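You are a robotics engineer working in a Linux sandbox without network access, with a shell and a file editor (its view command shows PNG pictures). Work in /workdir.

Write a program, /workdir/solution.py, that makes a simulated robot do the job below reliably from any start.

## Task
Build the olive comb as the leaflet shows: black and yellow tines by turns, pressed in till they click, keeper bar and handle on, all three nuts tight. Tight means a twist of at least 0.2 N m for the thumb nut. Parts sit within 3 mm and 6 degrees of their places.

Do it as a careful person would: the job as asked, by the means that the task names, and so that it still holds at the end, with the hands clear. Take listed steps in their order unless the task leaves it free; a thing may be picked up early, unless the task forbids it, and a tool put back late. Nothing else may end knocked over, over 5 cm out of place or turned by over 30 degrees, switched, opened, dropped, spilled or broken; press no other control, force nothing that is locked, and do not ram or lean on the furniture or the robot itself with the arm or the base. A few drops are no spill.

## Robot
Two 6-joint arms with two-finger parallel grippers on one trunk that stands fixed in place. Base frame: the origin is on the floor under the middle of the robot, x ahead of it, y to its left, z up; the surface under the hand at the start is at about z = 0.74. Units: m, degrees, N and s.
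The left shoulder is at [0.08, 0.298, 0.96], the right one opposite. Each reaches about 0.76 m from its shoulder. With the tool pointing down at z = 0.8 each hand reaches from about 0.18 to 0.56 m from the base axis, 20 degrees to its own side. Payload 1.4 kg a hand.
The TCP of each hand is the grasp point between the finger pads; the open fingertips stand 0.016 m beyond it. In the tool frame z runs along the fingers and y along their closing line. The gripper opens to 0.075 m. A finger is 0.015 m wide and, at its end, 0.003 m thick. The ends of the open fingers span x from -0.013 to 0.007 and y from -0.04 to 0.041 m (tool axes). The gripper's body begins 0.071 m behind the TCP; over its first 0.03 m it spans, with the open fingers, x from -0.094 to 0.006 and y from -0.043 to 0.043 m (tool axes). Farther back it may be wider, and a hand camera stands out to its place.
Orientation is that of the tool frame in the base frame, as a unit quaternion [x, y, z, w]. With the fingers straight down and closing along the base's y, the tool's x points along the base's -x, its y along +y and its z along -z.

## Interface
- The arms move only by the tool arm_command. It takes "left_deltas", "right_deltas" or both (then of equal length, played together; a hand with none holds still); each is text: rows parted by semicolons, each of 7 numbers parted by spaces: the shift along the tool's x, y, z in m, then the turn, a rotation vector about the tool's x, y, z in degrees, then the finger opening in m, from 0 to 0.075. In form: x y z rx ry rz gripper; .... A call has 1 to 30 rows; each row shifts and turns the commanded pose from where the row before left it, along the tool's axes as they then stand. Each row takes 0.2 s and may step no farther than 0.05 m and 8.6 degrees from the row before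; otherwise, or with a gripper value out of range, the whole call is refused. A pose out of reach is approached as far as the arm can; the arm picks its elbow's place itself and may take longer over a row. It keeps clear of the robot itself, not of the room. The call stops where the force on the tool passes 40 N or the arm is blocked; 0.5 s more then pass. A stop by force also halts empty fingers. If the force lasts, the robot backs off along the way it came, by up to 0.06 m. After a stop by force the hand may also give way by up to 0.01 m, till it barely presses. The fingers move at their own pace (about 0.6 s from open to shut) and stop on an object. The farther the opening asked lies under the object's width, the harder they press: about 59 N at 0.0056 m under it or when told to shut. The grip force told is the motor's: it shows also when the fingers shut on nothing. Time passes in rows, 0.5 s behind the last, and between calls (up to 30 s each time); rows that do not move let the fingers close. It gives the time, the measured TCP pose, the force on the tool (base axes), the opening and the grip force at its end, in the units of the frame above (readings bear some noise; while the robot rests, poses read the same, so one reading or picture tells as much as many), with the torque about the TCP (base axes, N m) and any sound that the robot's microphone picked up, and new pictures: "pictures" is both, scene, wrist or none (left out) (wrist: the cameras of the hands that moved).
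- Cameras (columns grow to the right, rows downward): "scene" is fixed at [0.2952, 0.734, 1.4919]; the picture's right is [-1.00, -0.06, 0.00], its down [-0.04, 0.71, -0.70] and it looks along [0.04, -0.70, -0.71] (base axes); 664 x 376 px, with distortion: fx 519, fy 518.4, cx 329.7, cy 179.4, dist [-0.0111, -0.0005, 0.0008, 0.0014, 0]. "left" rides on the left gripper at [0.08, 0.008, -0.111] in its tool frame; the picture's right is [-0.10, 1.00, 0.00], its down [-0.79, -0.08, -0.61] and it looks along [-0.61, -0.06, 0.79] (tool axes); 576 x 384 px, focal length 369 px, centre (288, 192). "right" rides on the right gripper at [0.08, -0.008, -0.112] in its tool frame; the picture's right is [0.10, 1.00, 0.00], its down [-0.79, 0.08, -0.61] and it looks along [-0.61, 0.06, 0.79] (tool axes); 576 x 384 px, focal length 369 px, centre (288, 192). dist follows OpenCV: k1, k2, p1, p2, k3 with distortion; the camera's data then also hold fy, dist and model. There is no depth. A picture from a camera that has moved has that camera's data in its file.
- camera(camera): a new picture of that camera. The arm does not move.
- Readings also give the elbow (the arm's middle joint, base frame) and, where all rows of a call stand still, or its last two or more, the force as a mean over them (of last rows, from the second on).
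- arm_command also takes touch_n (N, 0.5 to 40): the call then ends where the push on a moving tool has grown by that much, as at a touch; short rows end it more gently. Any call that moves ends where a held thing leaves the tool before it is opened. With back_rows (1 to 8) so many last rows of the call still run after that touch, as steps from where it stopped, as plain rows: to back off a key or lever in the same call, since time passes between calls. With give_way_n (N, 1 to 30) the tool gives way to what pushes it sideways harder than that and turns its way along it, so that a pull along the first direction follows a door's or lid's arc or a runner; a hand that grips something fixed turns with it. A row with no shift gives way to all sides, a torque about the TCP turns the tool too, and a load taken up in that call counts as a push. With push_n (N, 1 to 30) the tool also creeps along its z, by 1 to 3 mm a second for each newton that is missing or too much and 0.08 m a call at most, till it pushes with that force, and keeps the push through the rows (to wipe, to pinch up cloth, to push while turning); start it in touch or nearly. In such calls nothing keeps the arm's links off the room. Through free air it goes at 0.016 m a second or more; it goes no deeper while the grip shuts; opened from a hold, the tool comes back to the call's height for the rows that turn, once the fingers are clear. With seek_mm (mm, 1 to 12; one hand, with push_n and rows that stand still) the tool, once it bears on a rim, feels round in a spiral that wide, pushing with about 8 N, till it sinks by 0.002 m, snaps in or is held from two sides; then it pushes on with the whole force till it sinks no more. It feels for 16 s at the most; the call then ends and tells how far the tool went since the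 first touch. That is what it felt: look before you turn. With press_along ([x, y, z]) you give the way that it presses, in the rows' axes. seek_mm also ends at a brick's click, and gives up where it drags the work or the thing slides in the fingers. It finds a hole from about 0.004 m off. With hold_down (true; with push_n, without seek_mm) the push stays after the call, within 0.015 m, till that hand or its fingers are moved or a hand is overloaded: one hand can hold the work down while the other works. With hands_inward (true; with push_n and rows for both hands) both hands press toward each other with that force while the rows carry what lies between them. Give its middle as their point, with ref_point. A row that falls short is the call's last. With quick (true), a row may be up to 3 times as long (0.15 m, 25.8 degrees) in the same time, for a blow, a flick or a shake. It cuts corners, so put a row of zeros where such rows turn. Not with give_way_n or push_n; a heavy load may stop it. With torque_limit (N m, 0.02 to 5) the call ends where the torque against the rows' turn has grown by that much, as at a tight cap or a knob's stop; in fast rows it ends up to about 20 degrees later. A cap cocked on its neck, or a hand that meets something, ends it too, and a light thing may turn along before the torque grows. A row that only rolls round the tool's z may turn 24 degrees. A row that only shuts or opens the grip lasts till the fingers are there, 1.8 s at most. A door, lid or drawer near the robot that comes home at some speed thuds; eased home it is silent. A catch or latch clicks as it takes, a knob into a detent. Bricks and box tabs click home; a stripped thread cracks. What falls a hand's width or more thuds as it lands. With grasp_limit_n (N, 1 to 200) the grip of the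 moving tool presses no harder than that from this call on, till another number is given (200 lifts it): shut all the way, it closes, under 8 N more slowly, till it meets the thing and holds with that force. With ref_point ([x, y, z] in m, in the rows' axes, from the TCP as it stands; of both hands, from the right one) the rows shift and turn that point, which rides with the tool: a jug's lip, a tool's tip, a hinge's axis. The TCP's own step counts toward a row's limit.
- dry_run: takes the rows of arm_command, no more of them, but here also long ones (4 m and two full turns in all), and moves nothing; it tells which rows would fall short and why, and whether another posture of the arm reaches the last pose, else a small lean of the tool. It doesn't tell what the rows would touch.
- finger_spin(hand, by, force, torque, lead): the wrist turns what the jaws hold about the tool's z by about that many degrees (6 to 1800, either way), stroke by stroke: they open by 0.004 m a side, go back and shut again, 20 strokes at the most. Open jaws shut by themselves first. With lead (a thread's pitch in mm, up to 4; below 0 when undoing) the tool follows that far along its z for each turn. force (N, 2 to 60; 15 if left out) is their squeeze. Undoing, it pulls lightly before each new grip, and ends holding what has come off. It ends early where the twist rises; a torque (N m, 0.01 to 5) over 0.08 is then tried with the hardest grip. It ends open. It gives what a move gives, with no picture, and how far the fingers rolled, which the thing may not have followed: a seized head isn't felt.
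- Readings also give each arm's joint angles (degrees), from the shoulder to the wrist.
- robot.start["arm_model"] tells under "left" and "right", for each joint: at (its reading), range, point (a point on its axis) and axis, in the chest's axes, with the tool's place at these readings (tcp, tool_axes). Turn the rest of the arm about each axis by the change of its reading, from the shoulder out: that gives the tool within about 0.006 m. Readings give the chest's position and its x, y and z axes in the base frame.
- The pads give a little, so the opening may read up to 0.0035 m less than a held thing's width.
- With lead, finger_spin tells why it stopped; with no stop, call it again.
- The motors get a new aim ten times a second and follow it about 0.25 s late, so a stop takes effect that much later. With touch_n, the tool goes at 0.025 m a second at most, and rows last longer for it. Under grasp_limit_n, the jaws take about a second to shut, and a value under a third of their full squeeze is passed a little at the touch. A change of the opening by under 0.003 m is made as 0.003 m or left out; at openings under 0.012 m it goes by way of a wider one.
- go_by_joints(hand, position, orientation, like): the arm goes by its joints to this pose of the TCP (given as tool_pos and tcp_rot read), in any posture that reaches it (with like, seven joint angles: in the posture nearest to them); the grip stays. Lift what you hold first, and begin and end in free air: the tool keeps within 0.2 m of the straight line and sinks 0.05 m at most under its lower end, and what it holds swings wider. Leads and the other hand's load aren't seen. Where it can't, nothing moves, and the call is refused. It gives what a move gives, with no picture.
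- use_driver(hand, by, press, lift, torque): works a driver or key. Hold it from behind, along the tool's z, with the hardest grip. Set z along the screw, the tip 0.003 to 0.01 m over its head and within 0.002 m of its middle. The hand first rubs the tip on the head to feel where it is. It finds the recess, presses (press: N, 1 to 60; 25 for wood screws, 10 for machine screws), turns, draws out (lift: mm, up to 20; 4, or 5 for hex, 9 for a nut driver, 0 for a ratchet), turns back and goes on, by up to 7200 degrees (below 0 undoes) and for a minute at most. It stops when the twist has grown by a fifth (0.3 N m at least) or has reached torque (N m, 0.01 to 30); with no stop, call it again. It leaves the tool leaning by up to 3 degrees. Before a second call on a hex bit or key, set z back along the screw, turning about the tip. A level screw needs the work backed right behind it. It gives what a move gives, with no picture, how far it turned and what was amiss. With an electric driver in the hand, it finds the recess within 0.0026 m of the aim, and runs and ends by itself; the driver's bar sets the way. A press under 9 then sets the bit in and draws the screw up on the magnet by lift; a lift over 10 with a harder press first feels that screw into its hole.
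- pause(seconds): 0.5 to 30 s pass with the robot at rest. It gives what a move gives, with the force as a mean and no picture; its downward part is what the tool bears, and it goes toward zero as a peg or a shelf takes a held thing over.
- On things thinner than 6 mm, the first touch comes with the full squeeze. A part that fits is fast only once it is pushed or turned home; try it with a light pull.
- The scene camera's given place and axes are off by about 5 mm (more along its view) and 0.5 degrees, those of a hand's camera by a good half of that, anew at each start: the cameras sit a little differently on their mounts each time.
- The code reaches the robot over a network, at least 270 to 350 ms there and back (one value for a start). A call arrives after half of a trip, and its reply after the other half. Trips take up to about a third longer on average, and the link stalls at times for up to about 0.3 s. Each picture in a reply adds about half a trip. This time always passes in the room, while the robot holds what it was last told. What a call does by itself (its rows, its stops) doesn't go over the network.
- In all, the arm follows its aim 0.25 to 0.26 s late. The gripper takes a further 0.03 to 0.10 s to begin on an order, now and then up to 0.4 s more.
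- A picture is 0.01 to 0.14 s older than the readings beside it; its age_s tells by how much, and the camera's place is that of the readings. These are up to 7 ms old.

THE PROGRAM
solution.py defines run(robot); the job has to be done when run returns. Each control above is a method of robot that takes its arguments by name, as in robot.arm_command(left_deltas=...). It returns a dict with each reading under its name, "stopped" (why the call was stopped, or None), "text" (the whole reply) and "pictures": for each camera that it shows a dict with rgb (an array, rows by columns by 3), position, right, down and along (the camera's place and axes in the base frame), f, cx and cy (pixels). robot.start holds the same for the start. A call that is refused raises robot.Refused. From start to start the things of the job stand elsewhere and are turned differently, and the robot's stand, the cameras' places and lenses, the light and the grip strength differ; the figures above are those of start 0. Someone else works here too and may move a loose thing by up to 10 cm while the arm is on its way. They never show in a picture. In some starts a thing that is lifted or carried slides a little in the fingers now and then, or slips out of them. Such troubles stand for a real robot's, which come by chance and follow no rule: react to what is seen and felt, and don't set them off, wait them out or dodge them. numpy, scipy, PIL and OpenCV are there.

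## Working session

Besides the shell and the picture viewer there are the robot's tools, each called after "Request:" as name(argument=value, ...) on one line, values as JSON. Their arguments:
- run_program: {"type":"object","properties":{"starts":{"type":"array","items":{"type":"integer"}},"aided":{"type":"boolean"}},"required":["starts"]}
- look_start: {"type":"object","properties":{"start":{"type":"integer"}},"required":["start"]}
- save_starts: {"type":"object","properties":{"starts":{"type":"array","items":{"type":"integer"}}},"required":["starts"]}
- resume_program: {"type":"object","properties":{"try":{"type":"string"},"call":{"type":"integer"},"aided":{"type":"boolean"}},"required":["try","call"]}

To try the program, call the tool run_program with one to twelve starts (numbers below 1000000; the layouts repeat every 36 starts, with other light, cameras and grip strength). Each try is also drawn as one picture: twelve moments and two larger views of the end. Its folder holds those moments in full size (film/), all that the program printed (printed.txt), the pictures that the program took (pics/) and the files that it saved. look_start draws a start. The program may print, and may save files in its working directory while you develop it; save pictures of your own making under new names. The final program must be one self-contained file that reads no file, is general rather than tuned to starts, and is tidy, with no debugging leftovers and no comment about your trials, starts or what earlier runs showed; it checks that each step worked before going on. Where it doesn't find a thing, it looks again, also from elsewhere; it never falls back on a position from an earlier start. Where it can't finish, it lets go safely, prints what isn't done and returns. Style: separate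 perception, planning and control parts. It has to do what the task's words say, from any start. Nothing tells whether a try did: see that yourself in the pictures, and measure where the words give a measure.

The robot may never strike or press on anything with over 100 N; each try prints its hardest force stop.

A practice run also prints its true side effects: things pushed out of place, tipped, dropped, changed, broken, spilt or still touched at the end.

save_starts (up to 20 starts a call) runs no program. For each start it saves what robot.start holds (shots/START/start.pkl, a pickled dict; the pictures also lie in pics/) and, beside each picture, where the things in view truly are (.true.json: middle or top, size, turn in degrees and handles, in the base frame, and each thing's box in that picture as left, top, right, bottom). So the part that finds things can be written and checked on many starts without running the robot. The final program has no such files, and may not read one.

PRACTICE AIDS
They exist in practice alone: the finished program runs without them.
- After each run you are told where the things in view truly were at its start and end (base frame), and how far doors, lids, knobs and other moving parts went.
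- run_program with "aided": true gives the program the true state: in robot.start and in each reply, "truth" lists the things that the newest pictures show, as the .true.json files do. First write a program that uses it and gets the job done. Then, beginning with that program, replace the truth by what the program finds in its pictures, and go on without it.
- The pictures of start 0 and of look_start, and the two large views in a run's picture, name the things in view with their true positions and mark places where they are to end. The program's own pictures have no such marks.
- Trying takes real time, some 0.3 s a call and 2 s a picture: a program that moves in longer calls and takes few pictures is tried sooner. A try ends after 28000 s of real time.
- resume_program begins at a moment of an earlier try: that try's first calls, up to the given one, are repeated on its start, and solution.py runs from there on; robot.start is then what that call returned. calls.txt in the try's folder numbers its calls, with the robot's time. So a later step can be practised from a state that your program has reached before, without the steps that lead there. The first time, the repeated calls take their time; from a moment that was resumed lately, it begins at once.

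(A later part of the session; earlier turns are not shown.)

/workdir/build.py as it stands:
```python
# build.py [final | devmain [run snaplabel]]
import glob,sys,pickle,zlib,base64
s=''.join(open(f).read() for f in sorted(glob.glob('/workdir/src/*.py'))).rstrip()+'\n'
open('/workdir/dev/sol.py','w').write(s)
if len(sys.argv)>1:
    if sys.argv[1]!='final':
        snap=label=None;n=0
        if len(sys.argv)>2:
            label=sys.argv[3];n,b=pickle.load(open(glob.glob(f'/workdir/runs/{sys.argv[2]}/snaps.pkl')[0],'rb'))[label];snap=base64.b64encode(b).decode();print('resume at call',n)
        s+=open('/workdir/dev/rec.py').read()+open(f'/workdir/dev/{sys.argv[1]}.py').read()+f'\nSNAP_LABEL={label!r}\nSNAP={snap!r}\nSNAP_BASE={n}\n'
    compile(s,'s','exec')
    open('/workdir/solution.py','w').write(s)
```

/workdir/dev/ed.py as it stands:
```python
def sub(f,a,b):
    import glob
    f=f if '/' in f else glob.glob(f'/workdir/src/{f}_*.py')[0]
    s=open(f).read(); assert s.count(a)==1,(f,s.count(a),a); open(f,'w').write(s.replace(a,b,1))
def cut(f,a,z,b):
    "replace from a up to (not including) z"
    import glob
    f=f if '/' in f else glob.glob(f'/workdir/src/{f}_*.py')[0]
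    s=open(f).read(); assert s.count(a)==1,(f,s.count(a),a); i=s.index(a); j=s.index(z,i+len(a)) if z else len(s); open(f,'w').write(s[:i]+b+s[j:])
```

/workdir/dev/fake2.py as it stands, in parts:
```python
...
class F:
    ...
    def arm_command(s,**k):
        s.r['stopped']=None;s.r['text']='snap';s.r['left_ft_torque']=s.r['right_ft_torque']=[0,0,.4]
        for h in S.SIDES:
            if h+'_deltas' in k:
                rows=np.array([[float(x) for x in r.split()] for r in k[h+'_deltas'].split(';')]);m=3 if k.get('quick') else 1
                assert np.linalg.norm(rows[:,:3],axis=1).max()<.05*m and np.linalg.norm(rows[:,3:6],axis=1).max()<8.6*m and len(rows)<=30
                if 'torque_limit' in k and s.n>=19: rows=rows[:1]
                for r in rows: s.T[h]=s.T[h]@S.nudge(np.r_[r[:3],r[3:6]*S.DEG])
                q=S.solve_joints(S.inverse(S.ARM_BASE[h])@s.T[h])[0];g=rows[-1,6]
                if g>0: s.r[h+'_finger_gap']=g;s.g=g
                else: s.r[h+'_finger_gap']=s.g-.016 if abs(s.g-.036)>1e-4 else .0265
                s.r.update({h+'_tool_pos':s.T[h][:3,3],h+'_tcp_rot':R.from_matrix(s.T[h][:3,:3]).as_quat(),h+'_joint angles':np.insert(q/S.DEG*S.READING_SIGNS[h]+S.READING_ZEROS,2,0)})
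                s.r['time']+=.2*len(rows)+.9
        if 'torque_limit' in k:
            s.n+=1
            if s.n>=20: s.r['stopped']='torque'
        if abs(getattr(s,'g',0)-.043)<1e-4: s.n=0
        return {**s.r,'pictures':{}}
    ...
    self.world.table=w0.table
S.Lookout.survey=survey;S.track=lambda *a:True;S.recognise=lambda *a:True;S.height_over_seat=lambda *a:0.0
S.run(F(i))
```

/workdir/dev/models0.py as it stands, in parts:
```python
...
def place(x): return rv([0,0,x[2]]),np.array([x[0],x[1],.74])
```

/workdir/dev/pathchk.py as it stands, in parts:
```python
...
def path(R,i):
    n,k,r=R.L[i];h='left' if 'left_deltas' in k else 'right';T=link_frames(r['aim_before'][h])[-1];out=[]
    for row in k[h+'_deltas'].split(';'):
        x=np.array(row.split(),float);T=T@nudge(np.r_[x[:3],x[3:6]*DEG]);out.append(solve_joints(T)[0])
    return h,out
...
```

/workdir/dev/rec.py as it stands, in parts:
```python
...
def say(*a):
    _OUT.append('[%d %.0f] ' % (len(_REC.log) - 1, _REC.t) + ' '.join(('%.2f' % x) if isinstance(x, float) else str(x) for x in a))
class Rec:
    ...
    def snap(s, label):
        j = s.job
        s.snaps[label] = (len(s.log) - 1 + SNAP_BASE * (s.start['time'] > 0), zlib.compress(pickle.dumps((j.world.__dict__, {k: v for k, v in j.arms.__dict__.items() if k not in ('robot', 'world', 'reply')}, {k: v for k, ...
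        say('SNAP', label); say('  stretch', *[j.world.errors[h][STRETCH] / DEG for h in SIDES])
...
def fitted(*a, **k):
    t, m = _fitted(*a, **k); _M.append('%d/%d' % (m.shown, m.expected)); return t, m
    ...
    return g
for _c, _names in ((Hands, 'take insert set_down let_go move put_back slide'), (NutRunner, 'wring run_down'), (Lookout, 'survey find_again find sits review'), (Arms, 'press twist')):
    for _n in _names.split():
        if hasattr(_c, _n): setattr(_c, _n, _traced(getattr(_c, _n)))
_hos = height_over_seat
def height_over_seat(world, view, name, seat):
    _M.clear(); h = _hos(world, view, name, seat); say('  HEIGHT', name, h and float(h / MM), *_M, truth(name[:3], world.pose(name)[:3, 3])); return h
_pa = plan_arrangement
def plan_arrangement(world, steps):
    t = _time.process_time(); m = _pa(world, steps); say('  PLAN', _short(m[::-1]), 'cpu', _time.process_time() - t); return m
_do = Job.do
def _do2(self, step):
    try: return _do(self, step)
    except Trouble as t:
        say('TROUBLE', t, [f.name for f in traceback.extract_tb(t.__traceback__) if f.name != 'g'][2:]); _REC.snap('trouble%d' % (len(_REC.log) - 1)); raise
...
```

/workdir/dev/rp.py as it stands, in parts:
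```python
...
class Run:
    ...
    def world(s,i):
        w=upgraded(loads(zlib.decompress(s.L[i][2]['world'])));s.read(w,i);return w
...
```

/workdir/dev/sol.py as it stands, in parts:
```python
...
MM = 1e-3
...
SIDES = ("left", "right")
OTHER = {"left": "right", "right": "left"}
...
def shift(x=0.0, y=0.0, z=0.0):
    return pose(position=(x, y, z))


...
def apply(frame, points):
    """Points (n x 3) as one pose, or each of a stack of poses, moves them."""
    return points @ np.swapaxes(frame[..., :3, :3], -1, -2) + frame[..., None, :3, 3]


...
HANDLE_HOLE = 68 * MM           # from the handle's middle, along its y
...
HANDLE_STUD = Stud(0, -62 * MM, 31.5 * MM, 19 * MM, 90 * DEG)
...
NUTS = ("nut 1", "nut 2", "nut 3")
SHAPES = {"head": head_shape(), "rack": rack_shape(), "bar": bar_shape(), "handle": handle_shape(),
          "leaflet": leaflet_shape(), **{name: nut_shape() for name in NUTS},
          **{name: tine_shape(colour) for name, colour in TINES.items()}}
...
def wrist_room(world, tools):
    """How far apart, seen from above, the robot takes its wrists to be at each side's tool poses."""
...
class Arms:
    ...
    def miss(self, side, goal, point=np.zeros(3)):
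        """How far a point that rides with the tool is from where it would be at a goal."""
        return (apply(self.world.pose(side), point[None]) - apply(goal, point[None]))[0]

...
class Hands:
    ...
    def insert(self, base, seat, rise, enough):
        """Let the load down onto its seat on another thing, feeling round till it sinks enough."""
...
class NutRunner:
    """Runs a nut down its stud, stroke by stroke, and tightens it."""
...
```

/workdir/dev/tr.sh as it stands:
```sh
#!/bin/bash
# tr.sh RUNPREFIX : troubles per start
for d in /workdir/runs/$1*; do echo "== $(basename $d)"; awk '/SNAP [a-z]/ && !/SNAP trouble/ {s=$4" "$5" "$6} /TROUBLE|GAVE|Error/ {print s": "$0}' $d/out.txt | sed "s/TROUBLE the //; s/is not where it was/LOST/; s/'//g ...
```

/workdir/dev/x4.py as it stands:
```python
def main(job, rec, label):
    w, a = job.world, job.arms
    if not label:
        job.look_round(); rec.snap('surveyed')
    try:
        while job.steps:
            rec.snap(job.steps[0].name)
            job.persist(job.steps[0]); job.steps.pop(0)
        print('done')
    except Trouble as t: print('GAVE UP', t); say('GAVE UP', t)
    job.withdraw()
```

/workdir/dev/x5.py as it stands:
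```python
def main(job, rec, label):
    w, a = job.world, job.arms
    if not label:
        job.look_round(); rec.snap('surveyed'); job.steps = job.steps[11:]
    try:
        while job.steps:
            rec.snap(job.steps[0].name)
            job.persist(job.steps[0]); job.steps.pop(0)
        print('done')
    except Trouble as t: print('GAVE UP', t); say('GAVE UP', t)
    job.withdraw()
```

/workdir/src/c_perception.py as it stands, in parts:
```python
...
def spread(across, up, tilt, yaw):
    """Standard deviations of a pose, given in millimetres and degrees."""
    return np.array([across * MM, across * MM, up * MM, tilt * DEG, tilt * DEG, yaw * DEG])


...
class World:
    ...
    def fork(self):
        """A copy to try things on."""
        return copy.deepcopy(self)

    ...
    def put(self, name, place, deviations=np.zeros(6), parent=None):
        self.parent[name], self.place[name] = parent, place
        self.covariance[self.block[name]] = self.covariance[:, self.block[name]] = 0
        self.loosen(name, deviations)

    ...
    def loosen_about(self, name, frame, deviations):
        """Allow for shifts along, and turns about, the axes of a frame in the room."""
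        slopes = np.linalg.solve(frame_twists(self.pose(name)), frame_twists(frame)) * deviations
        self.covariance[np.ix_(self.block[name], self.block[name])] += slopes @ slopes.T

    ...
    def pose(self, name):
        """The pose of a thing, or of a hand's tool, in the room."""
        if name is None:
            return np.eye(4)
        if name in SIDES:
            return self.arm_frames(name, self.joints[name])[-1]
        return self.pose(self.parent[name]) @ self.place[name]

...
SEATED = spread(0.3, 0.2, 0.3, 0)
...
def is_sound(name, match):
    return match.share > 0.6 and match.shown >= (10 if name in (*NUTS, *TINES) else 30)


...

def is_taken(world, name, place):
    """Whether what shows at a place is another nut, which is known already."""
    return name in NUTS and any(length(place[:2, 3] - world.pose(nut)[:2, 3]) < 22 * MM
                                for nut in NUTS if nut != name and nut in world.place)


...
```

```bash
cd /workdir && export OMP_NUM_THREADS=1; cat > /tmp/e.py <<'EOF'
import sys; sys.path.insert(0,'/workdir/dev')
from ed import *
cut('c','def height_over_seat','\n\n\ndef is_taken','''def height_over_seat(world, view, name, seat):
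    """How far above its seat on the head a part shows, or None if it does not show there."""
    loose, points = world.fork(), SHAPES[name].corners
    loose.put(name, seat, SEATED + spread(0, 4, 0 if name in NUTS else 1, 0), "head")
    if name == "handle":        # it can swivel a little about its stud
        loose.loosen_about(name, loose.pose(name) @ shift(y=HANDLE_HOLE), spread(0, 0, 0, 2))
        points = np.array([[0, HANDLE_HOLE, HANDLE_STUD.seat]])
    trial, match = fitted(loose, view, name, 3)
    return apply(trial.place[name] - seat, points)[:, 2].max() if is_sound(name, match) else None''')
sub('/workdir/dev/rec.py',"(NutRunner, 'wring run_down')","(NutRunner, 'wring run_down steady')")
sub('/workdir/dev/rec.py',"_hos = height_over_seat","""_aim = NutRunner.aim
def _aim2(self):
    try: _aim(self)
    finally:
        o = OTHER[self.side]; say('  POST', o, (self.arms.miss(o, self.post) / MM).round(1), self.arms.reply[o + '_contact_force'], 'room %d' % (wrist_room(self.world, {h: self.world.pose(h) for h in SIDES}) / MM))
NutRunner.aim = _aim2
_hos = height_over_seat""")
sub('/workdir/dev/x4.py',"rec.snap(job.steps[0].name)","rec.snap(job.steps[0].name + '+' * (len(job.steps) == 3))")
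sub('/workdir/dev/x5.py',"rec.snap(job.steps[0].name)","rec.snap(job.steps[0].name + '+' * (len(job.steps) == 3))")
EOF
python /tmp/e.py; python build.py x4; (cd dev; time timeout 500 python fake2.py 1 2>&1 | tail -5); grep -c . /tmp/out.txt; grep "TROUBLE\|POST\|SNAP" /tmp/out.txt | tail -32 | cut -c1-150
```

```text
GAVE UP the head is not where it was
546
[199 468]   POST left [-23.5  18.7 -28.7] [1.1, 0.9, 0.1] room 491
[199 468] TROUBLE the head is not where it was ['tighten', 'run_down', '_aim2', 'aim']
[199 468] SNAP trouble199
[209 498]   POST left [-18.7  11.8 -25. ] [1.1, 0.9, 0.1] room 429
[209 498] TROUBLE the head is not where it was ['tighten', 'run_down', '_aim2', 'aim']
[209 498] SNAP trouble209
[220 530]   POST left [-18.1  11.5 -24.8] [1.1, 0.9, 0.1] room 455
[220 530] TROUBLE the head is not where it was ['tighten', 'run_down', '_aim2', 'aim']
[220 530] SNAP trouble220
[231 564]   POST left [-28.9  18.4 -34.2] [1.1, 0.9, 0.1] room 514
[231 564] TROUBLE the head is not where it was ['tighten', 'run_down', '_aim2', 'aim']
[231 564] SNAP trouble231
[241 594]   POST left [-17.6  11.  -24.7] [1.1, 0.9, 0.1] room 425
[241 594] TROUBLE the head is not where it was ['tighten', 'run_down', '_aim2', 'aim']
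[241 594] SNAP trouble241
[251 624]   POST left [-28.   9. -32.] [1.1, 0.9, 0.1] room 428
[251 624] TROUBLE the head is not where it was ['tighten', 'run_down', '_aim2', 'aim']
[251 624] SNAP trouble251
[262 656]   POST left [-18.2  18.7 -27.6] [1.1, 0.9, 0.1] room 487
[262 656] TROUBLE the head is not where it was ['tighten', 'run_down', '_aim2', 'aim']
[262 656] SNAP trouble262
[273 687]   POST left [-20.4  12.9 -25.6] [1.1, 0.9, 0.1] room 505
[273 687] TROUBLE the head is not where it was ['tighten', 'run_down', '_aim2', 'aim']
[273 687] SNAP trouble273
[276 697] TROUBLE the left arm cannot go where it should ['tighten', 'steady', 'reach_for', 'travel', 'check']
[276 697] SNAP trouble276
[283 717]   POST left [-20.1  12.7 -25.5] [1.1, 0.9, 0.1] room 465
[283 717] TROUBLE the head is not where it was ['tighten', 'run_down', '_aim2', 'aim']
[283 717] SNAP trouble283
[306 771]   POST left [-30.3  17.4 -39.2] [1.1, 0.9, 0.1] room 501
[306 771] TROUBLE the head is not where it was ['tighten', 'run_down', '_aim2', 'aim']
[306 771] SNAP trouble306
real	3m8.370s
user	2m46.087s
sys	0m22.228s
```

```bash
cd /workdir && export OMP_NUM_THREADS=1; sed -i 's/^S.Lookout.survey=survey;/S.STEADYING=0;S.Lookout.survey=survey;/' dev/fake2.py; (cd dev; time timeout 500 python fake2.py 1 2>&1 | tail -5); grep "TROUBLE\|PLAN\|SNAP [nh]" /tmp/out.txt | tail -12 | cut -c1-150
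```

```text
GAVE UP the head is not where it was
[469 1057]   PLAN (5 ()) cpu 15.64
[490 1101] TROUBLE the head is not where it was ['tighten', 'wring', 'grip']
[494 1114]   PLAN (5 ((head (0.428 -0.256 -59)))) cpu 13.32
[528 1183] TROUBLE the head is not where it was ['tighten', 'wring', 'grip']
[532 1196]   PLAN (5 ()) cpu 14.07
[553 1241] TROUBLE the head is not where it was ['tighten', 'wring', 'grip']
[557 1254]   PLAN (5 ((head (0.428 -0.156 -59)))) cpu 13.46
[591 1323] TROUBLE the head is not where it was ['tighten', 'wring', 'grip']
[594 1334]   PLAN (5 ()) cpu 14.74
[615 1379] TROUBLE the head is not where it was ['tighten', 'wring', 'grip']
[618 1391]   PLAN (5 ((head (0.428 -0.296 -69)))) cpu 14.39
[652 1461] TROUBLE the head is not where it was ['tighten', 'wring', 'grip']
real	3m25.049s
user	3m2.474s
sys	0m22.435s
```

```bash
cd /workdir && export OMP_NUM_THREADS=1; sed -i 's/if abs(s.g-.036)>1e-4 else/if min(abs(s.g-.036),abs(s.g-.029))>1e-4 else/' dev/fake2.py; (cd dev; time timeout 500 python fake2.py 1 2>&1 | tail -5); grep "TROUBLE\|PLAN\|SNAP [nh]" /tmp/out.txt | tail -12 | cut -c1-150
```

```text
done
[0 0]   PLAN (17 ((head (0.428 -0.036 -69)))) cpu 16.05
[170 394] SNAP nut 1
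[306 688] SNAP nut 3
[306 688]   PLAN (4 ()) cpu 12.58
[466 1005] SNAP nut 1+
[466 1005]   PLAN (3 ()) cpu 8.91
[501 1076] SNAP handle
[501 1076]   PLAN (2 ()) cpu 6.03
[517 1108] SNAP nut 2
real	1m16.364s
user	1m10.708s
sys	0m5.601s
```

Request:
run_program(starts=[380,381,382,385,386,387,388,389,390,391,393,395], aided=true)

```text
start 380: the program ran to its end; ended at 2834 s after 1143 calls; force stops 0; side effects: none; picture: runs/042_start380/film.png
truly, at the start (base frame, m): comb head middle [0.634, -0.019, 0.767], turned -86.0 degrees; keeper bar middle [0.387, -0.301, 0.746], turned -77.0 degrees; comb handle middle [0.483, -0.203, 0.753], turned -6.0 degrees; long tine middle [0.496, 0.373, 0.794], turned -109.0 degrees; long tine middle [0.484, 0.339, 0.794], turned -109.0 degrees; long tine middle [0.473, 0.305, 0.794], turned -109.0 degrees; long tine middle [0.461, 0.271, 0.794], turned -109.0 degrees; long tine middle [0.449, 0.237, 0.794], turned -109.0 degrees; long tine middle [0.438, 0.203, 0.794], turned -109.0 degrees; short tine middle [0.445, 0.371, 0.783], turned -109.0 degrees; short tine middle [0.433, 0.337, 0.783], turned -109.0 degrees; short tine middle [0.421, 0.303, 0.783], turned -109.0 degrees; short tine middle [0.41, 0.269, 0.783], turned -109.0 degrees; short tine middle [0.398, 0.235, 0.783], turned -109.0 degrees; thumb nut middle [0.597, -0.267, 0.748], turned 1.0 degrees; thumb nut middle [0.613, -0.327, 0.748], turned 144.0 degrees
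truly, at the end (base frame, m): comb head middle [0.423, -0.411, 0.767], turned -68.0 degrees; keeper bar middle [0.456, -0.399, 0.774], turned 112.0 degrees; comb handle middle [0.334, -0.449, 0.753], turned -66.0 degrees; long tine middle [0.492, -0.491, 0.803], turned -171.0 degrees; long tine middle [0.477, -0.454, 0.803], turned -172.0 degrees; long tine middle [0.462, -0.417, 0.803], turned -172.0 degrees; long tine middle [0.447, -0.38, 0.803], turned -172.0 degrees; long tine middle [0.433, -0.343, 0.803], turned -172.0 degrees; long tine middle [0.418, -0.305, 0.803], turned 52.0 degrees; short tine middle [0.485, -0.472, 0.792], turned -113.0 degrees; short tine middle [0.47, -0.435, 0.792], turned -98.0 degrees; short tine middle [0.455, -0.398, 0.792], turned -98.0 degrees; thumb nut middle [0.508, -0.531, 0.789], turned -2.0 degrees; thumb nut middle [0.402, -0.265, 0.789], turned -168.0 degrees; thumb nut middle [0.397, -0.421, 0.767], turned 16.0 degrees; tine board middle [0.442, 0.296, 0.748], turned -109.0 degrees
done

start 381: the program ran to its end; ended at 2643 s after 1118 calls; force stops 0; side effects: none; picture: runs/042_start381/film.png
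truly, at the start (base frame, m): comb head middle [0.578, 0.022, 0.767], turned -108.0 degrees; keeper bar middle [0.329, -0.186, 0.746], turned 92.0 degrees; comb handle middle [0.396, -0.301, 0.753], turned -1.0 degrees; long tine middle [0.388, 0.277, 0.794], turned -77.0 degrees; long tine middle [0.397, 0.242, 0.794], turned -77.0 degrees; long tine middle [0.405, 0.207, 0.794], turned -77.0 degrees; long tine middle [0.413, 0.172, 0.794], turned -77.0 degrees; long tine middle [0.421, 0.137, 0.794], turned -77.0 degrees; long tine middle [0.429, 0.102, 0.794], turned -77.0 degrees; short tine middle [0.346, 0.249, 0.783], turned -77.0 degrees; short tine middle [0.354, 0.214, 0.783], turned -77.0 degrees; short tine middle [0.362, 0.179, 0.783], turned -77.0 degrees; short tine middle [0.37, 0.144, 0.783], turned -77.0 degrees; short tine middle [0.379, 0.109, 0.783], turned -77.0 degrees; thumb nut middle [0.539, -0.379, 0.748], turned -172.0 degrees; tine board middle [0.386, 0.184, 0.748], turned -77.0 degrees
truly, at the end (base frame, m): comb head middle [0.451, -0.11, 0.767], turned -53.0 degrees; keeper bar middle [0.48, -0.089, 0.774], turned 127.0 degrees; comb handle middle [0.373, -0.167, 0.753], turned -54.0 degrees; long tine middle [0.539, -0.168, 0.803], turned -39.0 degrees; long tine middle [0.515, -0.137, 0.803], turned -54.0 degrees; long tine middle [0.491, -0.105, 0.803], turned 7.0 degrees; long tine middle [0.466, -0.073, 0.803], turned 7.0 degrees; long tine middle [0.442, -0.041, 0.803], turned 6.0 degrees; long tine middle [0.418, -0.01, 0.803], turned 68.0 degrees; short tine middle [0.527, -0.153, 0.792], turned -37.0 degrees; short tine middle [0.503, -0.121, 0.792], turned -67.0 degrees; short tine middle [0.478, -0.089, 0.792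], turned -67.0 degrees; short tine middle [0.454, -0.057, 0.792], turned -38.0 degrees; thumb nut middle [0.565, -0.203, 0.789], turned 102.0 degrees; thumb nut middle [0.429, -0.127, 0.767], turned -173.0 degrees; thumb nut middle [0.392, 0.025, 0.789], turned -132.0 degrees
done

start 382: the program ran to its end; ended at 2364 s after 927 calls; force stops 0; side effects: none; picture: runs/042_start382/film.png
truly, at the start (base frame, m): comb head middle [0.614, -0.029, 0.767], turned -103.0 degrees; keeper bar middle [0.339, -0.249, 0.746], turned -91.0 degrees; comb handle middle [0.443, -0.13, 0.753], turned 144.0 degrees; long tine middle [0.531, 0.403, 0.794], turned -79.0 degrees; long tine middle [0.538, 0.368, 0.794], turned -79.0 degrees; long tine middle [0.545, 0.332, 0.794], turned -79.0 degrees; long tine middle [0.551, 0.297, 0.794], turned -79.0 degrees; long tine middle [0.558, 0.262, 0.794], turned -79.0 degrees; long tine middle [0.565, 0.226, 0.794], turned -79.0 degrees; short tine middle [0.487, 0.377, 0.783], turned -79.0 degrees; short tine middle [0.494, 0.341, 0.783], turned -79.0 degrees; short tine middle [0.501, 0.306, 0.783], turned -79.0 degrees; short tine middle [0.507, 0.27, 0.783], turned -79.0 degrees; short tine middle [0.514, 0.235, 0.783], turned -79.0 degrees; thumb nut middle [0.502, -0.264, 0.748], turned -65.0 degrees; thumb nut middle [0.577, -0.349, 0.748], turned 169.0 degrees
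truly, at the end (base frame, m): comb head middle [0.402, -0.043, 0.767], turned -120.0 degrees; keeper bar middle [0.433, -0.06, 0.774], turned -120.0 degrees; comb handle middle [0.319, 0.004, 0.753], turned -119.0 degrees; long tine middle [0.383, -0.147, 0.803], turned 165.0 degrees; long tine middle [0.402, -0.112, 0.803], turned 136.0 degrees; long tine middle [0.422, -0.077, 0.803], turned 136.0 degrees; long tine middle [0.442, -0.042, 0.803], turned 151.0 degrees; long tine middle [0.462, -0.007, 0.803], turned 151.0 degrees; long tine middle [0.481, 0.027, 0.803], turned 0.0 degrees; short tine middle [0.393, -0.129, 0.792], turned 179.0 degrees; short tine middle [0.412, -0.094, 0.792], turned -179.0 degrees; short tine middle [0.432, -0.06, 0.792], turned -180.0 degrees; short tine middle [0.452, -0.025, 0.792], turned -179.0 degrees; short tine middle [0.472, 0.01, 0.792], turned -165.0 degrees; thumb nut middle [0.362, -0.184, 0.789], turned 127.0 degrees; thumb nut middle [0.503, 0.065, 0.789], turned 68.0 degrees
done

start 385: the program ran to its end; ended at 2288 s after 882 calls; force stops 0; side effects: none; picture: runs/042_start385/film.png
truly, at the start (base frame, m): comb head middle [0.44, 0.18, 0.767], turned -96.0 degrees; keeper bar middle [0.272, -0.183, 0.746], turned 96.0 degrees; comb handle middle [0.419, -0.19, 0.753], turned -37.0 degrees; long tine middle [0.332, 0.286, 0.794], turned -91.0 degrees; long tine middle [0.331, 0.25, 0.794], turned -91.0 degrees; long tine middle [0.33, 0.214, 0.794], turned -91.0 degrees; long tine middle [0.329, 0.178, 0.794], turned -91.0 degrees; long tine middle [0.328, 0.142, 0.794], turned -91.0 degrees; long tine middle [0.328, 0.106, 0.794], turned -91.0 degrees; short tine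 middle [0.283, 0.269, 0.783], turned -91.0 degrees; short tine middle [0.283, 0.233, 0.783], turned -91.0 degrees; short tine middle [0.282, 0.197, 0.783], turned -91.0 degrees; short tine middle [0.281, 0.161, 0.783], turned -91.0 degrees; short tine middle [0.28, 0.125, 0.783], turned -91.0 degrees; thumb nut middle [0.521, -0.228, 0.748], turned 59.0 degrees; thumb nut middle [0.498, -0.326, 0.748], turned 70.0 degrees
truly, at the end (base frame, m): comb head middle [0.332, -0.381, 0.767], turned -57.0 degrees; keeper bar middle [0.362, -0.362, 0.774], turned 123.0 degrees; comb handle middle [0.254, -0.435, 0.753], turned -55.0 degrees; long tine middle [0.415, -0.447, 0.803], turned -132.0 degrees; long tine middle [0.394, -0.413, 0.803], turned -102.0 degrees; long tine middle [0.35, -0.346, 0.803], turned -26.0 degrees; long tine middle [0.307, -0.279, 0.803], turned 19.0 degrees; long tine middle [0.328, -0.312, 0.803], turned -57.0 degrees; long tine middle [0.372, -0.379, 0.803], turned -27.0 degrees; short tine middle [0.405, -0.43, 0.792], turned -103.0 degrees; short tine middle [0.383, -0.396, 0.792], turned -88.0 degrees; short tine middle [0.339, -0.329, 0.792], turned -87.0 degrees; short tine middle [0.318, -0.296, 0.792], turned -88.0 degrees; short tine middle [0.361, -0.363, 0.792], turned -88.0 degrees; thumb nut middle [0.439, -0.483, 0.789], turned -38.0 degrees; thumb nut middle [0.283, -0.243, 0.789], turned 159.0 degrees
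done

start 386: the program ran to its end; ended at 2591 s after 1070 calls; force stops 0; side effects: none; picture: runs/042_start386/film.png
truly, at the start (base frame, m): comb head middle [0.555, 0.036, 0.767], turned -92.0 degrees; keeper bar middle [0.36, -0.223, 0.746], turned 84.0 degrees; comb handle middle [0.503, -0.222, 0.753], turned -127.0 degrees; long tine middle [0.395, 0.342, 0.794], turned -79.0 degrees; long tine middle [0.402, 0.307, 0.794], turned -79.0 degrees; long tine middle [0.409, 0.271, 0.794], turned -79.0 degrees; long tine middle [0.415, 0.236, 0.794], turned -79.0 degrees; long tine middle [0.422, 0.201, 0.794], turned -79.0 degrees; long tine middle [0.429, 0.165, 0.794], turned -79.0 degrees; short tine middle [0.351, 0.315, 0.783], turned -79.0 degrees; short tine middle [0.358, 0.28, 0.783], turned -79.0 degrees; short tine middle [0.365, 0.244, 0.783], turned -79.0 degrees; short tine middle [0.372, 0.209, 0.783], turned -79.0 degrees; short tine middle [0.379, 0.174, 0.783], turned -79.0 degrees; thumb nut middle [0.772, -0.157, 0.748], turned 81.0 degrees; thumb nut middle [0.695, -0.149, 0.748], turned -40.0 degrees
truly, at the end (base frame, m): comb head middle [0.438, -0.094, 0.767], turned -111.0 degrees; keeper bar middle [0.471, -0.106, 0.774], turned 69.0 degrees; comb handle middle [0.349, -0.06, 0.753], turned -111.0 degrees; long tine middle [0.435, -0.2, 0.803], turned -111.0 degrees; long tine middle [0.449, -0.163, 0.803], turned -111.0 degrees; long tine middle [0.463, -0.125, 0.803], turned -111.0 degrees; long tine middle [0.477, -0.088, 0.803], turned -51.0 degrees; long tine middle [0.491, -0.05, 0.803], turned -51.0 degrees; long tine middle [0.506, -0.013, 0.803], turned 24.0 degrees; short tine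 middle [0.442, -0.181, 0.792], turned -96.0 degrees; short tine middle [0.456, -0.144, 0.792], turned -126.0 degrees; short tine middle [0.47, -0.106, 0.792], turned -125.0 degrees; short tine middle [0.484, -0.069, 0.792], turned -126.0 degrees; short tine middle [0.498, -0.032, 0.792], turned -126.0 degrees; thumb nut middle [0.521, 0.027, 0.789], turned 1.0 degrees; thumb nut middle [0.42, -0.24, 0.789], turned -178.0 degrees
done

start 387: the program ran to its end; ended at 2762 s after 1101 calls; force stops 0; side effects: none; picture: runs/042_start387/film.png
truly, at the start (base frame, m): comb head middle [0.405, 0.119, 0.767], turned 176.0 degrees; keeper bar middle [0.239, -0.129, 0.746], turned -78.0 degrees; comb handle middle [0.333, -0.054, 0.753], turned -174.0 degrees; long tine middle [0.499, 0.462, 0.794], turned -111.0 degrees; long tine middle [0.485, 0.429, 0.794], turned -111.0 degrees; long tine middle [0.472, 0.395, 0.794], turned -111.0 degrees; long tine middle [0.459, 0.362, 0.794], turned -111.0 degrees; long tine middle [0.446, 0.328, 0.794], turned -111.0 degrees; long tine middle [0.433, 0.295, 0.794], turned -111.0 degrees; short tine middle [0.447, 0.463, 0.783], turned -111.0 degrees; short tine middle [0.434, 0.43, 0.783], turned -111.0 degrees; short tine middle [0.421, 0.396, 0.783], turned -111.0 degrees; short tine middle [0.408, 0.362, 0.783], turned -111.0 degrees; short tine middle [0.395, 0.329, 0.783], turned -111.0 degrees; thumb nut middle [0.563, -0.148, 0.748], turned 12.0 degrees; thumb nut middle [0.457, -0.13, 0.748], turned -1.0 degrees
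truly, at the end (base frame, m): comb head middle [0.389, 0.055, 0.767], turned -152.0 degrees; keeper bar middle [0.406, 0.025, 0.774], turned 28.0 degrees; comb handle middle [0.342, 0.138, 0.753], turned -150.0 degrees; long tine middle [0.317, -0.022, 0.803], turned 88.0 degrees; long tine middle [0.352, -0.003, 0.803], turned 58.0 degrees; long tine middle [0.387, 0.016, 0.803], turned 58.0 degrees; long tine middle [0.423, 0.035, 0.803], turned -167.0 degrees; long tine middle [0.458, 0.054, 0.803], turned -167.0 degrees; long tine middle [0.493, 0.073, 0.803], turned -31.0 degrees; short tine middle [0.335, -0.012, 0.792], turned 148.0 degrees; short tine middle [0.37, 0.006, 0.792], turned 178.0 degrees; short tine middle [0.405, 0.025, 0.792], turned 178.0 degrees; short tine middle [0.44, 0.044, 0.792], turned 178.0 degrees; thumb nut middle [0.531, 0.093, 0.789], turned -27.0 degrees; thumb nut middle [0.279, -0.042, 0.789], turned -79.0 degrees; thumb nut middle [0.376, 0.08, 0.767], turned -122.0 degrees
done

start 388: the program ran to its end; ended at 2476 s after 985 calls; force stops 0; side effects: none; picture: runs/042_start388/film.png
truly, at the start (base frame, m): comb head middle [0.541, -0.013, 0.767], turned -94.0 degrees; keeper bar middle [0.317, -0.218, 0.746], turned -90.0 degrees; comb handle middle [0.469, -0.278, 0.753], turned -116.0 degrees; long tine middle [0.557, 0.38, 0.794], turned -123.0 degrees; long tine middle [0.538, 0.35, 0.794], turned -123.0 degrees; long tine middle [0.518, 0.319, 0.794], turned -123.0 degrees; long tine middle [0.499, 0.289, 0.794], turned -123.0 degrees; long tine middle [0.479, 0.259, 0.794], turned -123.0 degrees; long tine middle [0.46, 0.228, 0.794], turned -123.0 degrees; short tine middle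 [0.507, 0.391, 0.783], turned -123.0 degrees; short tine middle [0.487, 0.36, 0.783], turned -123.0 degrees; short tine middle [0.468, 0.33, 0.783], turned -123.0 degrees; short tine middle [0.449, 0.3, 0.783], turned -123.0 degrees; short tine middle [0.429, 0.269, 0.783], turned -123.0 degrees; thumb nut middle [0.686, -0.255, 0.748], turned -45.0 degrees; thumb nut middle [0.612, -0.299, 0.748], turned -39.0 degrees
truly, at the end (base frame, m): comb head middle [0.421, 0.082, 0.767], turned -158.0 degrees; keeper bar middle [0.433, 0.05, 0.774], turned -158.0 degrees; comb handle middle [0.384, 0.17, 0.753], turned -156.0 degrees; long tine middle [0.341, 0.014, 0.803], turned 67.0 degrees; long tine middle [0.378, 0.029, 0.803], turned 53.0 degrees; long tine middle [0.415, 0.043, 0.803], turned 52.0 degrees; long tine middle [0.452, 0.058, 0.803], turned 52.0 degrees; long tine middle [0.489, 0.073, 0.803], turned 97.0 degrees; long tine middle [0.526, 0.088, 0.803], turned -38.0 degrees; short tine middle [0.359, 0.021, 0.792], turned 97.0 degrees; short tine middle [0.396, 0.036, 0.792], turned 127.0 degrees; short tine middle [0.434, 0.051, 0.792], turned 127.0 degrees; short tine middle [0.471, 0.066, 0.792], turned 172.0 degrees; short tine middle [0.508, 0.081, 0.792], turned 157.0 degrees; thumb nut middle [0.301, -0.002, 0.789], turned 93.0 degrees; thumb nut middle [0.566, 0.104, 0.789], turned -72.0 degrees
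done

start 389: the program ran to its end; ended at 2626 s after 1049 calls; force stops 0; side effects: none; picture: runs/042_start389/film.png
truly, at the start (base frame, m): comb head middle [0.564, 0.105, 0.767], turned -83.0 degrees; keeper bar middle [0.34, -0.167, 0.746], turned -77.0 degrees; comb handle middle [0.467, -0.281, 0.753], turned 36.0 degrees; long tine middle [0.396, 0.439, 0.794], turned -96.0 degrees; long tine middle [0.392, 0.403, 0.794], turned -96.0 degrees; long tine middle [0.389, 0.368, 0.794], turned -96.0 degrees; long tine middle [0.385, 0.332, 0.794], turned -96.0 degrees; long tine middle [0.382, 0.296, 0.794], turned -96.0 degrees; long tine middle [0.378, 0.26, 0.794], turned -96.0 degrees; short tine middle [0.346, 0.426, 0.783], turned -96.0 degrees; short tine middle [0.343, 0.39, 0.783], turned -96.0 degrees; short tine middle [0.339, 0.354, 0.783], turned -96.0 degrees; short tine middle [0.336, 0.318, 0.783], turned -96.0 degrees; short tine middle [0.332, 0.283, 0.783], turned -96.0 degrees; thumb nut middle [0.459, -0.118, 0.748], turned -144.0 degrees; thumb nut middle [0.713, -0.195, 0.748], turned 120.0 degrees
truly, at the end (base frame, m): comb head middle [0.412, 0.096, 0.767], turned -101.0 degrees; keeper bar middle [0.446, 0.09, 0.774], turned -101.0 degrees; comb handle middle [0.319, 0.114, 0.753], turned -101.0 degrees; long tine middle [0.434, 0.031, 0.803], turned 153.0 degrees; long tine middle [0.442, 0.07, 0.803], turned 152.0 degrees; long tine middle [0.45, 0.109, 0.803], turned -118.0 degrees; long tine middle [0.457, 0.149, 0.803], turned -116.0 degrees; long tine middle [0.465, 0.188, 0.803], turned 20.0 degrees; short tine middle [0.438, 0.051, 0.792], turned -130.0 degrees; short tine middle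 [0.446, 0.09, 0.792], turned -131.0 degrees; short tine middle [0.453, 0.129, 0.792], turned -147.0 degrees; short tine middle [0.461, 0.168, 0.792], turned -116.0 degrees; thumb nut middle [0.419, -0.051, 0.789], turned 168.0 degrees; thumb nut middle [0.473, 0.23, 0.789], turned 115.0 degrees; thumb nut middle [0.385, 0.101, 0.767], turned 98.0 degrees; tine board middle [0.362, 0.352, 0.748], turned -96.0 degrees
done

start 390: the program ran to its end; ended at 2610 s after 1035 calls; force stops 0; side effects: none; picture: runs/042_start390/film.png
truly, at the start (base frame, m): comb head middle [0.622, -0.013, 0.767], turned -85.0 degrees; keeper bar middle [0.397, -0.354, 0.746], turned -102.0 degrees; comb handle middle [0.478, -0.24, 0.753], turned -2.0 degrees; long tine middle [0.511, 0.334, 0.794], turned -94.0 degrees; long tine middle [0.508, 0.298, 0.794], turned -94.0 degrees; long tine middle [0.506, 0.262, 0.794], turned -94.0 degrees; long tine middle [0.503, 0.226, 0.794], turned -94.0 degrees; long tine middle [0.5, 0.19, 0.794], turned -94.0 degrees; long tine middle [0.498, 0.154, 0.794], turned -94.0 degrees; short tine middle [0.462, 0.32, 0.783], turned -94.0 degrees; short tine middle [0.459, 0.284, 0.783], turned -94.0 degrees; short tine middle [0.457, 0.248, 0.783], turned -94.0 degrees; short tine middle [0.454, 0.212, 0.783], turned -94.0 degrees; short tine middle [0.451, 0.176, 0.783], turned -94.0 degrees; thumb nut middle [0.735, -0.31, 0.748], turned -98.0 degrees; thumb nut middle [0.626, -0.217, 0.748], turned 51.0 degrees
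truly, at the end (base frame, m): comb head middle [0.457, -0.403, 0.767], turned -67.0 degrees; keeper bar middle [0.489, -0.389, 0.774], turned -67.0 degrees; comb handle middle [0.37, -0.443, 0.753], turned -65.0 degrees; long tine middle [0.528, -0.482, 0.803], turned -81.0 degrees; long tine middle [0.512, -0.445, 0.803], turned -81.0 degrees; long tine middle [0.496, -0.408, 0.803], turned -82.0 degrees; long tine middle [0.48, -0.371, 0.803], turned -81.0 degrees; long tine middle [0.465, -0.335, 0.803], turned -171.0 degrees; long tine middle [0.449, -0.298, 0.803], turned 69.0 degrees; short tine middle [0.52, -0.463, 0.792], turned -96.0 degrees; short tine middle [0.504, -0.426, 0.792], turned -81.0 degrees; short tine middle [0.488, -0.39, 0.792], turned -81.0 degrees; short tine middle [0.472, -0.353, 0.792], turned -81.0 degrees; short tine middle [0.457, -0.316, 0.792], turned -81.0 degrees; thumb nut middle [0.431, -0.259, 0.789], turned 34.0 degrees; thumb nut middle [0.545, -0.521, 0.789], turned -56.0 degrees
done

start 391: the program ran to its end; ended at 2779 s after 1162 calls; force stops 0; side effects: none; picture: runs/042_start391/film.png
truly, at the start (base frame, m): comb head middle [0.552, 0.109, 0.767], turned 97.0 degrees; keeper bar middle [0.378, -0.181, 0.746], turned 85.0 degrees; comb handle middle [0.562, -0.172, 0.753], turned 6.0 degrees; long tine middle [0.423, 0.275, 0.794], turned -86.0 degrees; long tine middle [0.425, 0.239, 0.794], turned -86.0 degrees; long tine middle [0.428, 0.203, 0.794], turned -86.0 degrees; long tine middle [0.431, 0.167, 0.794], turned -86.0 degrees; long tine middle [0.433, 0.131, 0.794], turned -86.0 degrees; long tine middle [0.436, 0.095, 0.794], turned -86.0 degrees; short tine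 middle [0.376, 0.253, 0.783], turned -86.0 degrees; short tine middle [0.379, 0.217, 0.783], turned -86.0 degrees; short tine middle [0.382, 0.181, 0.783], turned -86.0 degrees; short tine middle [0.384, 0.146, 0.783], turned -86.0 degrees; short tine middle [0.387, 0.11, 0.783], turned -86.0 degrees; thumb nut middle [0.675, -0.294, 0.748], turned 122.0 degrees; thumb nut middle [0.776, -0.364, 0.748], turned -165.0 degrees
truly, at the end (base frame, m): comb head middle [0.466, -0.388, 0.767], turned -45.0 degrees; keeper bar middle [0.49, -0.363, 0.774], turned 135.0 degrees; comb handle middle [0.4, -0.457, 0.753], turned -43.0 degrees; long tine middle [0.561, -0.435, 0.803], turned -45.0 degrees; long tine middle [0.532, -0.407, 0.803], turned -45.0 degrees; long tine middle [0.504, -0.378, 0.803], turned -45.0 degrees; long tine middle [0.475, -0.35, 0.803], turned -44.0 degrees; long tine middle [0.447, -0.322, 0.803], turned -15.0 degrees; long tine middle [0.419, -0.294, 0.803], turned 90.0 degrees; short tine middle [0.546, -0.421, 0.792], turned -45.0 degrees; short tine middle [0.518, -0.392, 0.792], turned -60.0 degrees; short tine middle [0.49, -0.364, 0.792], turned -59.0 degrees; short tine middle [0.461, -0.336, 0.792], turned -60.0 degrees; short tine middle [0.433, -0.308, 0.792], turned -60.0 degrees; thumb nut middle [0.388, -0.264, 0.789], turned 79.0 degrees; thumb nut middle [0.591, -0.465, 0.789], turned -114.0 degrees
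done

start 393: the program ran to its end; ended at 2474 s after 1034 calls; force stops 0; side effects: none; picture: runs/042_start393/film.png
truly, at the start (base frame, m): comb head middle [0.621, 0.222, 0.767], turned 80.0 degrees; keeper bar middle [0.363, -0.139, 0.746], turned -81.0 degrees; comb handle middle [0.564, -0.064, 0.753], turned -9.0 degrees; long tine middle [0.455, 0.464, 0.794], turned -82.0 degrees; long tine middle [0.46, 0.429, 0.794], turned -82.0 degrees; long tine middle [0.466, 0.393, 0.794], turned -82.0 degrees; long tine middle [0.471, 0.357, 0.794], turned -82.0 degrees; long tine middle [0.476, 0.322, 0.794], turned -82.0 degrees; long tine middle [0.481, 0.286, 0.794], turned -82.0 degrees; short tine middle [0.41, 0.439, 0.783], turned -82.0 degrees; short tine middle [0.416, 0.404, 0.783], turned -82.0 degrees; short tine middle [0.421, 0.368, 0.783], turned -82.0 degrees; short tine middle [0.426, 0.333, 0.783], turned -82.0 degrees; short tine middle [0.431, 0.297, 0.783], turned -82.0 degrees; thumb nut middle [0.513, -0.204, 0.748], turned -123.0 degrees; thumb nut middle [0.679, -0.214, 0.748], turned -22.0 degrees
truly, at the end (base frame, m): comb head middle [0.419, 0.149, 0.767], turned -140.0 degrees; keeper bar middle [0.44, 0.122, 0.774], turned -140.0 degrees; comb handle middle [0.358, 0.223, 0.753], turned -141.0 degrees; long tine middle [0.363, 0.059, 0.803], turned 129.0 degrees; long tine middle [0.394, 0.085, 0.803], turned 113.0 degrees; long tine middle [0.425, 0.11, 0.803], turned 116.0 degrees; long tine middle [0.456, 0.136, 0.803], turned -157.0 degrees; long tine middle [0.486, 0.162, 0.803], turned -141.0 degrees; short tine middle [0.379, 0.072, 0.792], turned -170.0 degrees; short tine middle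 [0.41, 0.098, 0.792], turned -170.0 degrees; short tine middle [0.44, 0.123, 0.792], turned -155.0 degrees; short tine middle [0.471, 0.149, 0.792], turned -156.0 degrees; thumb nut middle [0.33, 0.032, 0.789], turned 93.0 degrees; thumb nut middle [0.55, 0.215, 0.789], turned -46.0 degrees; thumb nut middle [0.401, 0.171, 0.767], turned 80.0 degrees; tine board middle [0.444, 0.372, 0.748], turned -82.0 degrees
done

start 395: the program ran to its end; ended at 2541 s after 1071 calls; force stops 0; side effects: none; picture: runs/042_start395/film.png
truly, at the start (base frame, m): comb head middle [0.515, 0.126, 0.767], turned -89.0 degrees; keeper bar middle [0.324, -0.133, 0.746], turned 95.0 degrees; comb handle middle [0.386, -0.132, 0.753], turned 4.0 degrees; long tine middle [0.355, 0.422, 0.794], turned -79.0 degrees; long tine middle [0.362, 0.387, 0.794], turned -79.0 degrees; long tine middle [0.369, 0.352, 0.794], turned -79.0 degrees; long tine middle [0.376, 0.317, 0.794], turned -79.0 degrees; long tine middle [0.383, 0.281, 0.794], turned -79.0 degrees; long tine middle [0.39, 0.246, 0.794], turned -79.0 degrees; short tine middle [0.311, 0.395, 0.783], turned -79.0 degrees; short tine middle [0.318, 0.36, 0.783], turned -79.0 degrees; short tine middle [0.326, 0.325, 0.783], turned -79.0 degrees; short tine middle [0.333, 0.289, 0.783], turned -79.0 degrees; short tine middle [0.34, 0.254, 0.783], turned -79.0 degrees; thumb nut middle [0.449, -0.127, 0.748], turned 166.0 degrees; thumb nut middle [0.472, -0.22, 0.748], turned 175.0 degrees
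truly, at the end (base frame, m): comb head middle [0.441, 0.082, 0.767], turned -109.0 degrees; keeper bar middle [0.473, 0.071, 0.774], turned 71.0 degrees; comb handle middle [0.351, 0.111, 0.753], turned -108.0 degrees; long tine middle [0.441, -0.024, 0.803], turned 160.0 degrees; long tine middle [0.454, 0.014, 0.803], turned 146.0 degrees; long tine middle [0.467, 0.052, 0.803], turned 147.0 degrees; long tine middle [0.479, 0.09, 0.803], turned -64.0 degrees; long tine middle [0.492, 0.127, 0.803], turned -64.0 degrees; long tine middle [0.505, 0.165, 0.803], turned 12.0 degrees; short tine middle [0.447, -0.005, 0.792], turned -169.0 degrees; short tine middle [0.46, 0.033, 0.792], turned -154.0 degrees; short tine middle [0.473, 0.071, 0.792], turned -154.0 degrees; short tine middle [0.486, 0.108, 0.792], turned -138.0 degrees; short tine middle [0.499, 0.146, 0.792], turned -139.0 degrees; thumb nut middle [0.427, -0.065, 0.789], turned 161.0 degrees; thumb nut middle [0.519, 0.206, 0.789], turned 176.0 degrees
GAVE UP the nut 3 cannot be brought to its place
```

```bash
cd /workdir; export OMP_NUM_THREADS=1; sh dev/tr.sh 042; python dev/hy.py 042; ls runs/042_start395
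```

```text
== 042_start380
nut 2+ : [760 1838] head LOST [tighten, wring, _aim2, aim]
nut 2+ : [783 1911] head LOST [tighten, wring, _aim2, aim, reach_for, make_sure, glance]
handle  : [872 2163] handle does not sit on its seat []
handle  : [879 2195] handle does not sit on its seat []
== 042_start381
bar  : [321 730] bar LOST [fit, take, reach_for, glance]
nut 1 : [897 2100] head LOST [tighten, run_down, stroke, grip]
== 042_start382
nut 2 : [879 2192] head LOST [tighten, wring, _aim2, aim]
nut 2 : [903 2270] head LOST [tighten, wring, _aim2, aim, reach_for, make_sure, glance]
== 042_start385
== 042_start386
yellow tine 5: [84 223] nut 2 LOST [arrange, move, take, reach_for, make_sure, glance]
nut 3 : [1031 2484] head LOST [tighten, wring, _aim2, aim]
== 042_start387
nut 2 : [1000 2476] head LOST [tighten, wring, _aim2, aim]
nut 2 : [1023 2545] head LOST [tighten, run_down, _aim2, aim]
nut 2 : [1053 2632] head LOST [tighten, wring, _aim2, aim, reach_for, make_sure, glance]
== 042_start388
nut 2 : [902 2210] head LOST [tighten, wring, _aim2, aim]
nut 2 : [924 2276] head LOST [tighten, wring, _aim2, aim]
nut 2 : [946 2349] head LOST [tighten, wring, _aim2, aim]
== 042_start389
nut 2 : [949 2330] head LOST [tighten, wring, _aim2, aim, reach_for, make_sure, glance]
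nut 2 : [989 2446] head LOST [tighten, wring, _aim2, aim]
nut 2 : [1012 2516] head LOST [tighten, wring, _aim2, aim]
== 042_start390
yellow tine 5: [43 133] handle LOST [arrange, move, take, reach_for, make_sure]
handle  : [763 1892] handle LOST [fit, insert, travel, follow, play, mind_load]
nut 2 : [984 2446] head LOST [tighten, wring, _aim2, aim, reach_for, make_sure, glance]
nut 2 : [1009 2521] head LOST [tighten, wring, _aim2, aim, reach_for, make_sure, glance]
== 042_start391
black tine 1: [323 781] rack LOST [fit, take, reach_for]
nut 3 : [1111 2643] head LOST [tighten, wring, _aim2, aim, reach_for, make_sure, glance]
== 042_start393
nut 2 : [543 1269] nut 2 LOST [fit, take, reach_for, glance]
nut 3 : [983 2333] head LOST [tighten, wring, _aim2, aim]
== 042_start395
nut 3 : [1068 2526] nut 3 does not get tight [tighten]
nut 3 : [1071 2541] nut 3 cannot be brought to its place [arrange, plan_arrangement, plan_arrangement]
nut 3 : [1071 2541] nut 3 cannot be brought to its place [arrange, plan_arrangement, plan_arrangement]
nut 3 : [1071 2541] nut 3 cannot be brought to its place [arrange, plan_arrangement, plan_arrangement]
nut 3 : [1071 2541] nut 3 cannot be brought to its place [arrange, plan_arrangement, plan_arrangement]
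nut 3 : [1071 2541] nut 3 cannot be brought to its place [arrange, plan_arrangement, plan_arrangement]
nut 3 : [1071 2541] nut 3 cannot be brought to its place [arrange, plan_arrangement, plan_arrangement]
nut 3 : [1071 2541] nut 3 cannot be brought to its place [arrange, plan_arrangement, plan_arrangement]
nut 3 : [1071 2541] nut 3 cannot be brought to its place [arrange, plan_arrangement, plan_arrangement]
nut 3 : [1071 2541] nut 3 cannot be brought to its place [arrange, plan_arrangement, plan_arrangement]
nut 3 : [1071 2541] nut 3 cannot be brought to its place [arrange, plan_arrangement, plan_arrangement]
nut 3 : [1071 2541] nut 3 cannot be brought to its place [arrange, plan_arrangement, plan_arrangement]
nut 3 : [1071 2541] GAVE UP the nut 3 cannot be brought to its place
380 2 [-1. -1.] -99 -100 -101 -102 S W29 W36
380 3 [-6.  1.] -102 -101 S -100 W28 W36 W47 W51 -99
380 + [   5. -294.] -99 MOVE -60 S ! -56 S ! -51 MOVE -79 -80 S -78 W37 W36
380 1 [-6. 11.] -70 S -68 W35 W45 W35 W33
381 2 [ 8. -4.] -70 S W17 W24 -69 W33
381 3 [-5. -7.] -69 -68 -67 S -65 W21 W18 W26 W30 W37 -66
381 + [-3. -2.] -66 S -65 W28 W38
381 1 [51. 16.] -65 ! -51 -52 -51 S W32 -50 W39 -52 W49 W57 -53
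382 1 [ 3. -4.] -81 -82 -83 S -82 W24 W30 W36 -81
382 3 [-4. -1.] -81 S W20 -80 W27 -79 W46 W39 -78
382 + [-5. -4.] -78 S -76 W36 -77 W36
382 2 [ -3. -21.] -77 -76 -77 -78 S -76 W40 -77 W33 ! -100 W34 ! -105 W33 -120
385 1 [-1. -1.] -91 -92 -93 S W23 W30 -92 W35 -93
385 2 [-3.  1.] -93 -92 S -93 W23 -92 W30 W39 W52
385 + [ -32. -422.] -92 MOVE -51 S -49 W30 W37
385 3 [-17.  -5.] -49 -50 -51 S -50 W36 W25 -52 W44 -54 W46 -57
386 2 [ 2. -3.] -98 -99 -100 S W17 W33
386 1 [ -9. -37.] -100 MOVE -79 -78 -77 S W29 W27 W37 W39 -78
386 + [-4. -2.] -78 S -77 W26 W33
386 3 [ 12. -15.] -77 S W38 -79 W26 ! -104 W45 W69 -111
387 1 [-2.  1.] -100 -101 -102 -103 -104 S W20 W24 -103 W37 -104
387 3 [-6.  2.] -104 -103 S W41 W64 W47 -102 W56
387 + [-2.  0.] -102 S -100 W63 -101 W47 -102
387 2 [-25. -16.] -102 -103 -104 S W53 -103 W68 -106 W33 ! -130 W11 ! -143 S -145 W43 ! -149 W47 -153 W41 -152 W42
388 3 [ 3. -1.] -90 -91 -92 S W16 W21 W30 W39
388 1 [-3.  0.] -92 S W23 -91 W33 W46 -90 W51
388 + [-7. -1.] -90 S -89 W34 -90 W47 -91
388 2 [23. 85.] -91 -90 -91 -92 S -91 W42 -90 W34 ! -110 W40 ! -117 W30 ! -140 MOVE -151 W50 -158
389 3 [1. 2.] -99 -100 -101 -102 -103 S -104 W33 W23 W26 W36 -105
389 1 [-5.  2.] -105 -104 -103 S W30 W29 W44 W55
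389 + [-3.  0.] -103 S -101 W22 -102 W38
389 2 [ 2. 13.] -102 -101 S ! -97 S -94 W30 -92 W35 ! -91 W38 ! -104 W30 -103 W33 -101
390 1 [0. 0.] -97 -96 -97 -98 -99 -101 S W19 W28 W37
390 3 [-3.  1.] -101 -100 S -99 W22 -98 W71 W55 W54 -97
390 + [-7.  0.] -97 S W31 -99 W55 -100
390 2 [ -9. -15.] -41 -42 -43 S -42 W51 W56 ! -49 W53 ! -59 W65 -67
391 1 [ 4. -1.] -97 -98 -99 S W41 W59 -100
391 2 [ 1. 62.] -100 MOVE -91 -90 -89 S W26 -88 W39 W49 W52 -87
391 + [ -26. -283.] -87 MOVE -60 S -58 W33 W36
391 3 [  44. -117.] -58 -59 S -60 W40 -61 W50 ! -67 MOVE -40 W67 -43 W69 -45
393 1 [-2.  0.] -102 -103 -104 S -102 W21 -101 W36
393 2 [-1.  0.] -101 ! S -102 W24 -101 W34 W49 W47
393 + [-5. -1.] -101 S -99 W24 -100 W25 W32
393 3 [21. 76.] -100 -99 S -95 W28 W45 ! -94 MOVE -140 W44 W39
395 1 [-1.  1.] -100 -101 -102 -103 -104 S W36 -105 W24 W24 W33
395 2 [-3.  1.] -105 -104 S -105 W26 -104 W29 W44 W54
395 + [-4.  0.] -104 S -101 W29 W38 -103
395 3 [16.  6.] -103 -102 -103 S W26 -102 W33 -103 W32 -101 W27 -104 W31 -102 W31 -105 W23 -107 W27 -108 ! W26 ! ! ! ! ! ! ! ! ! ! !
calls.txt
film
film.png
log.pkl
out.txt
pics
printed.txt
snaps.pkl
solution.py
```

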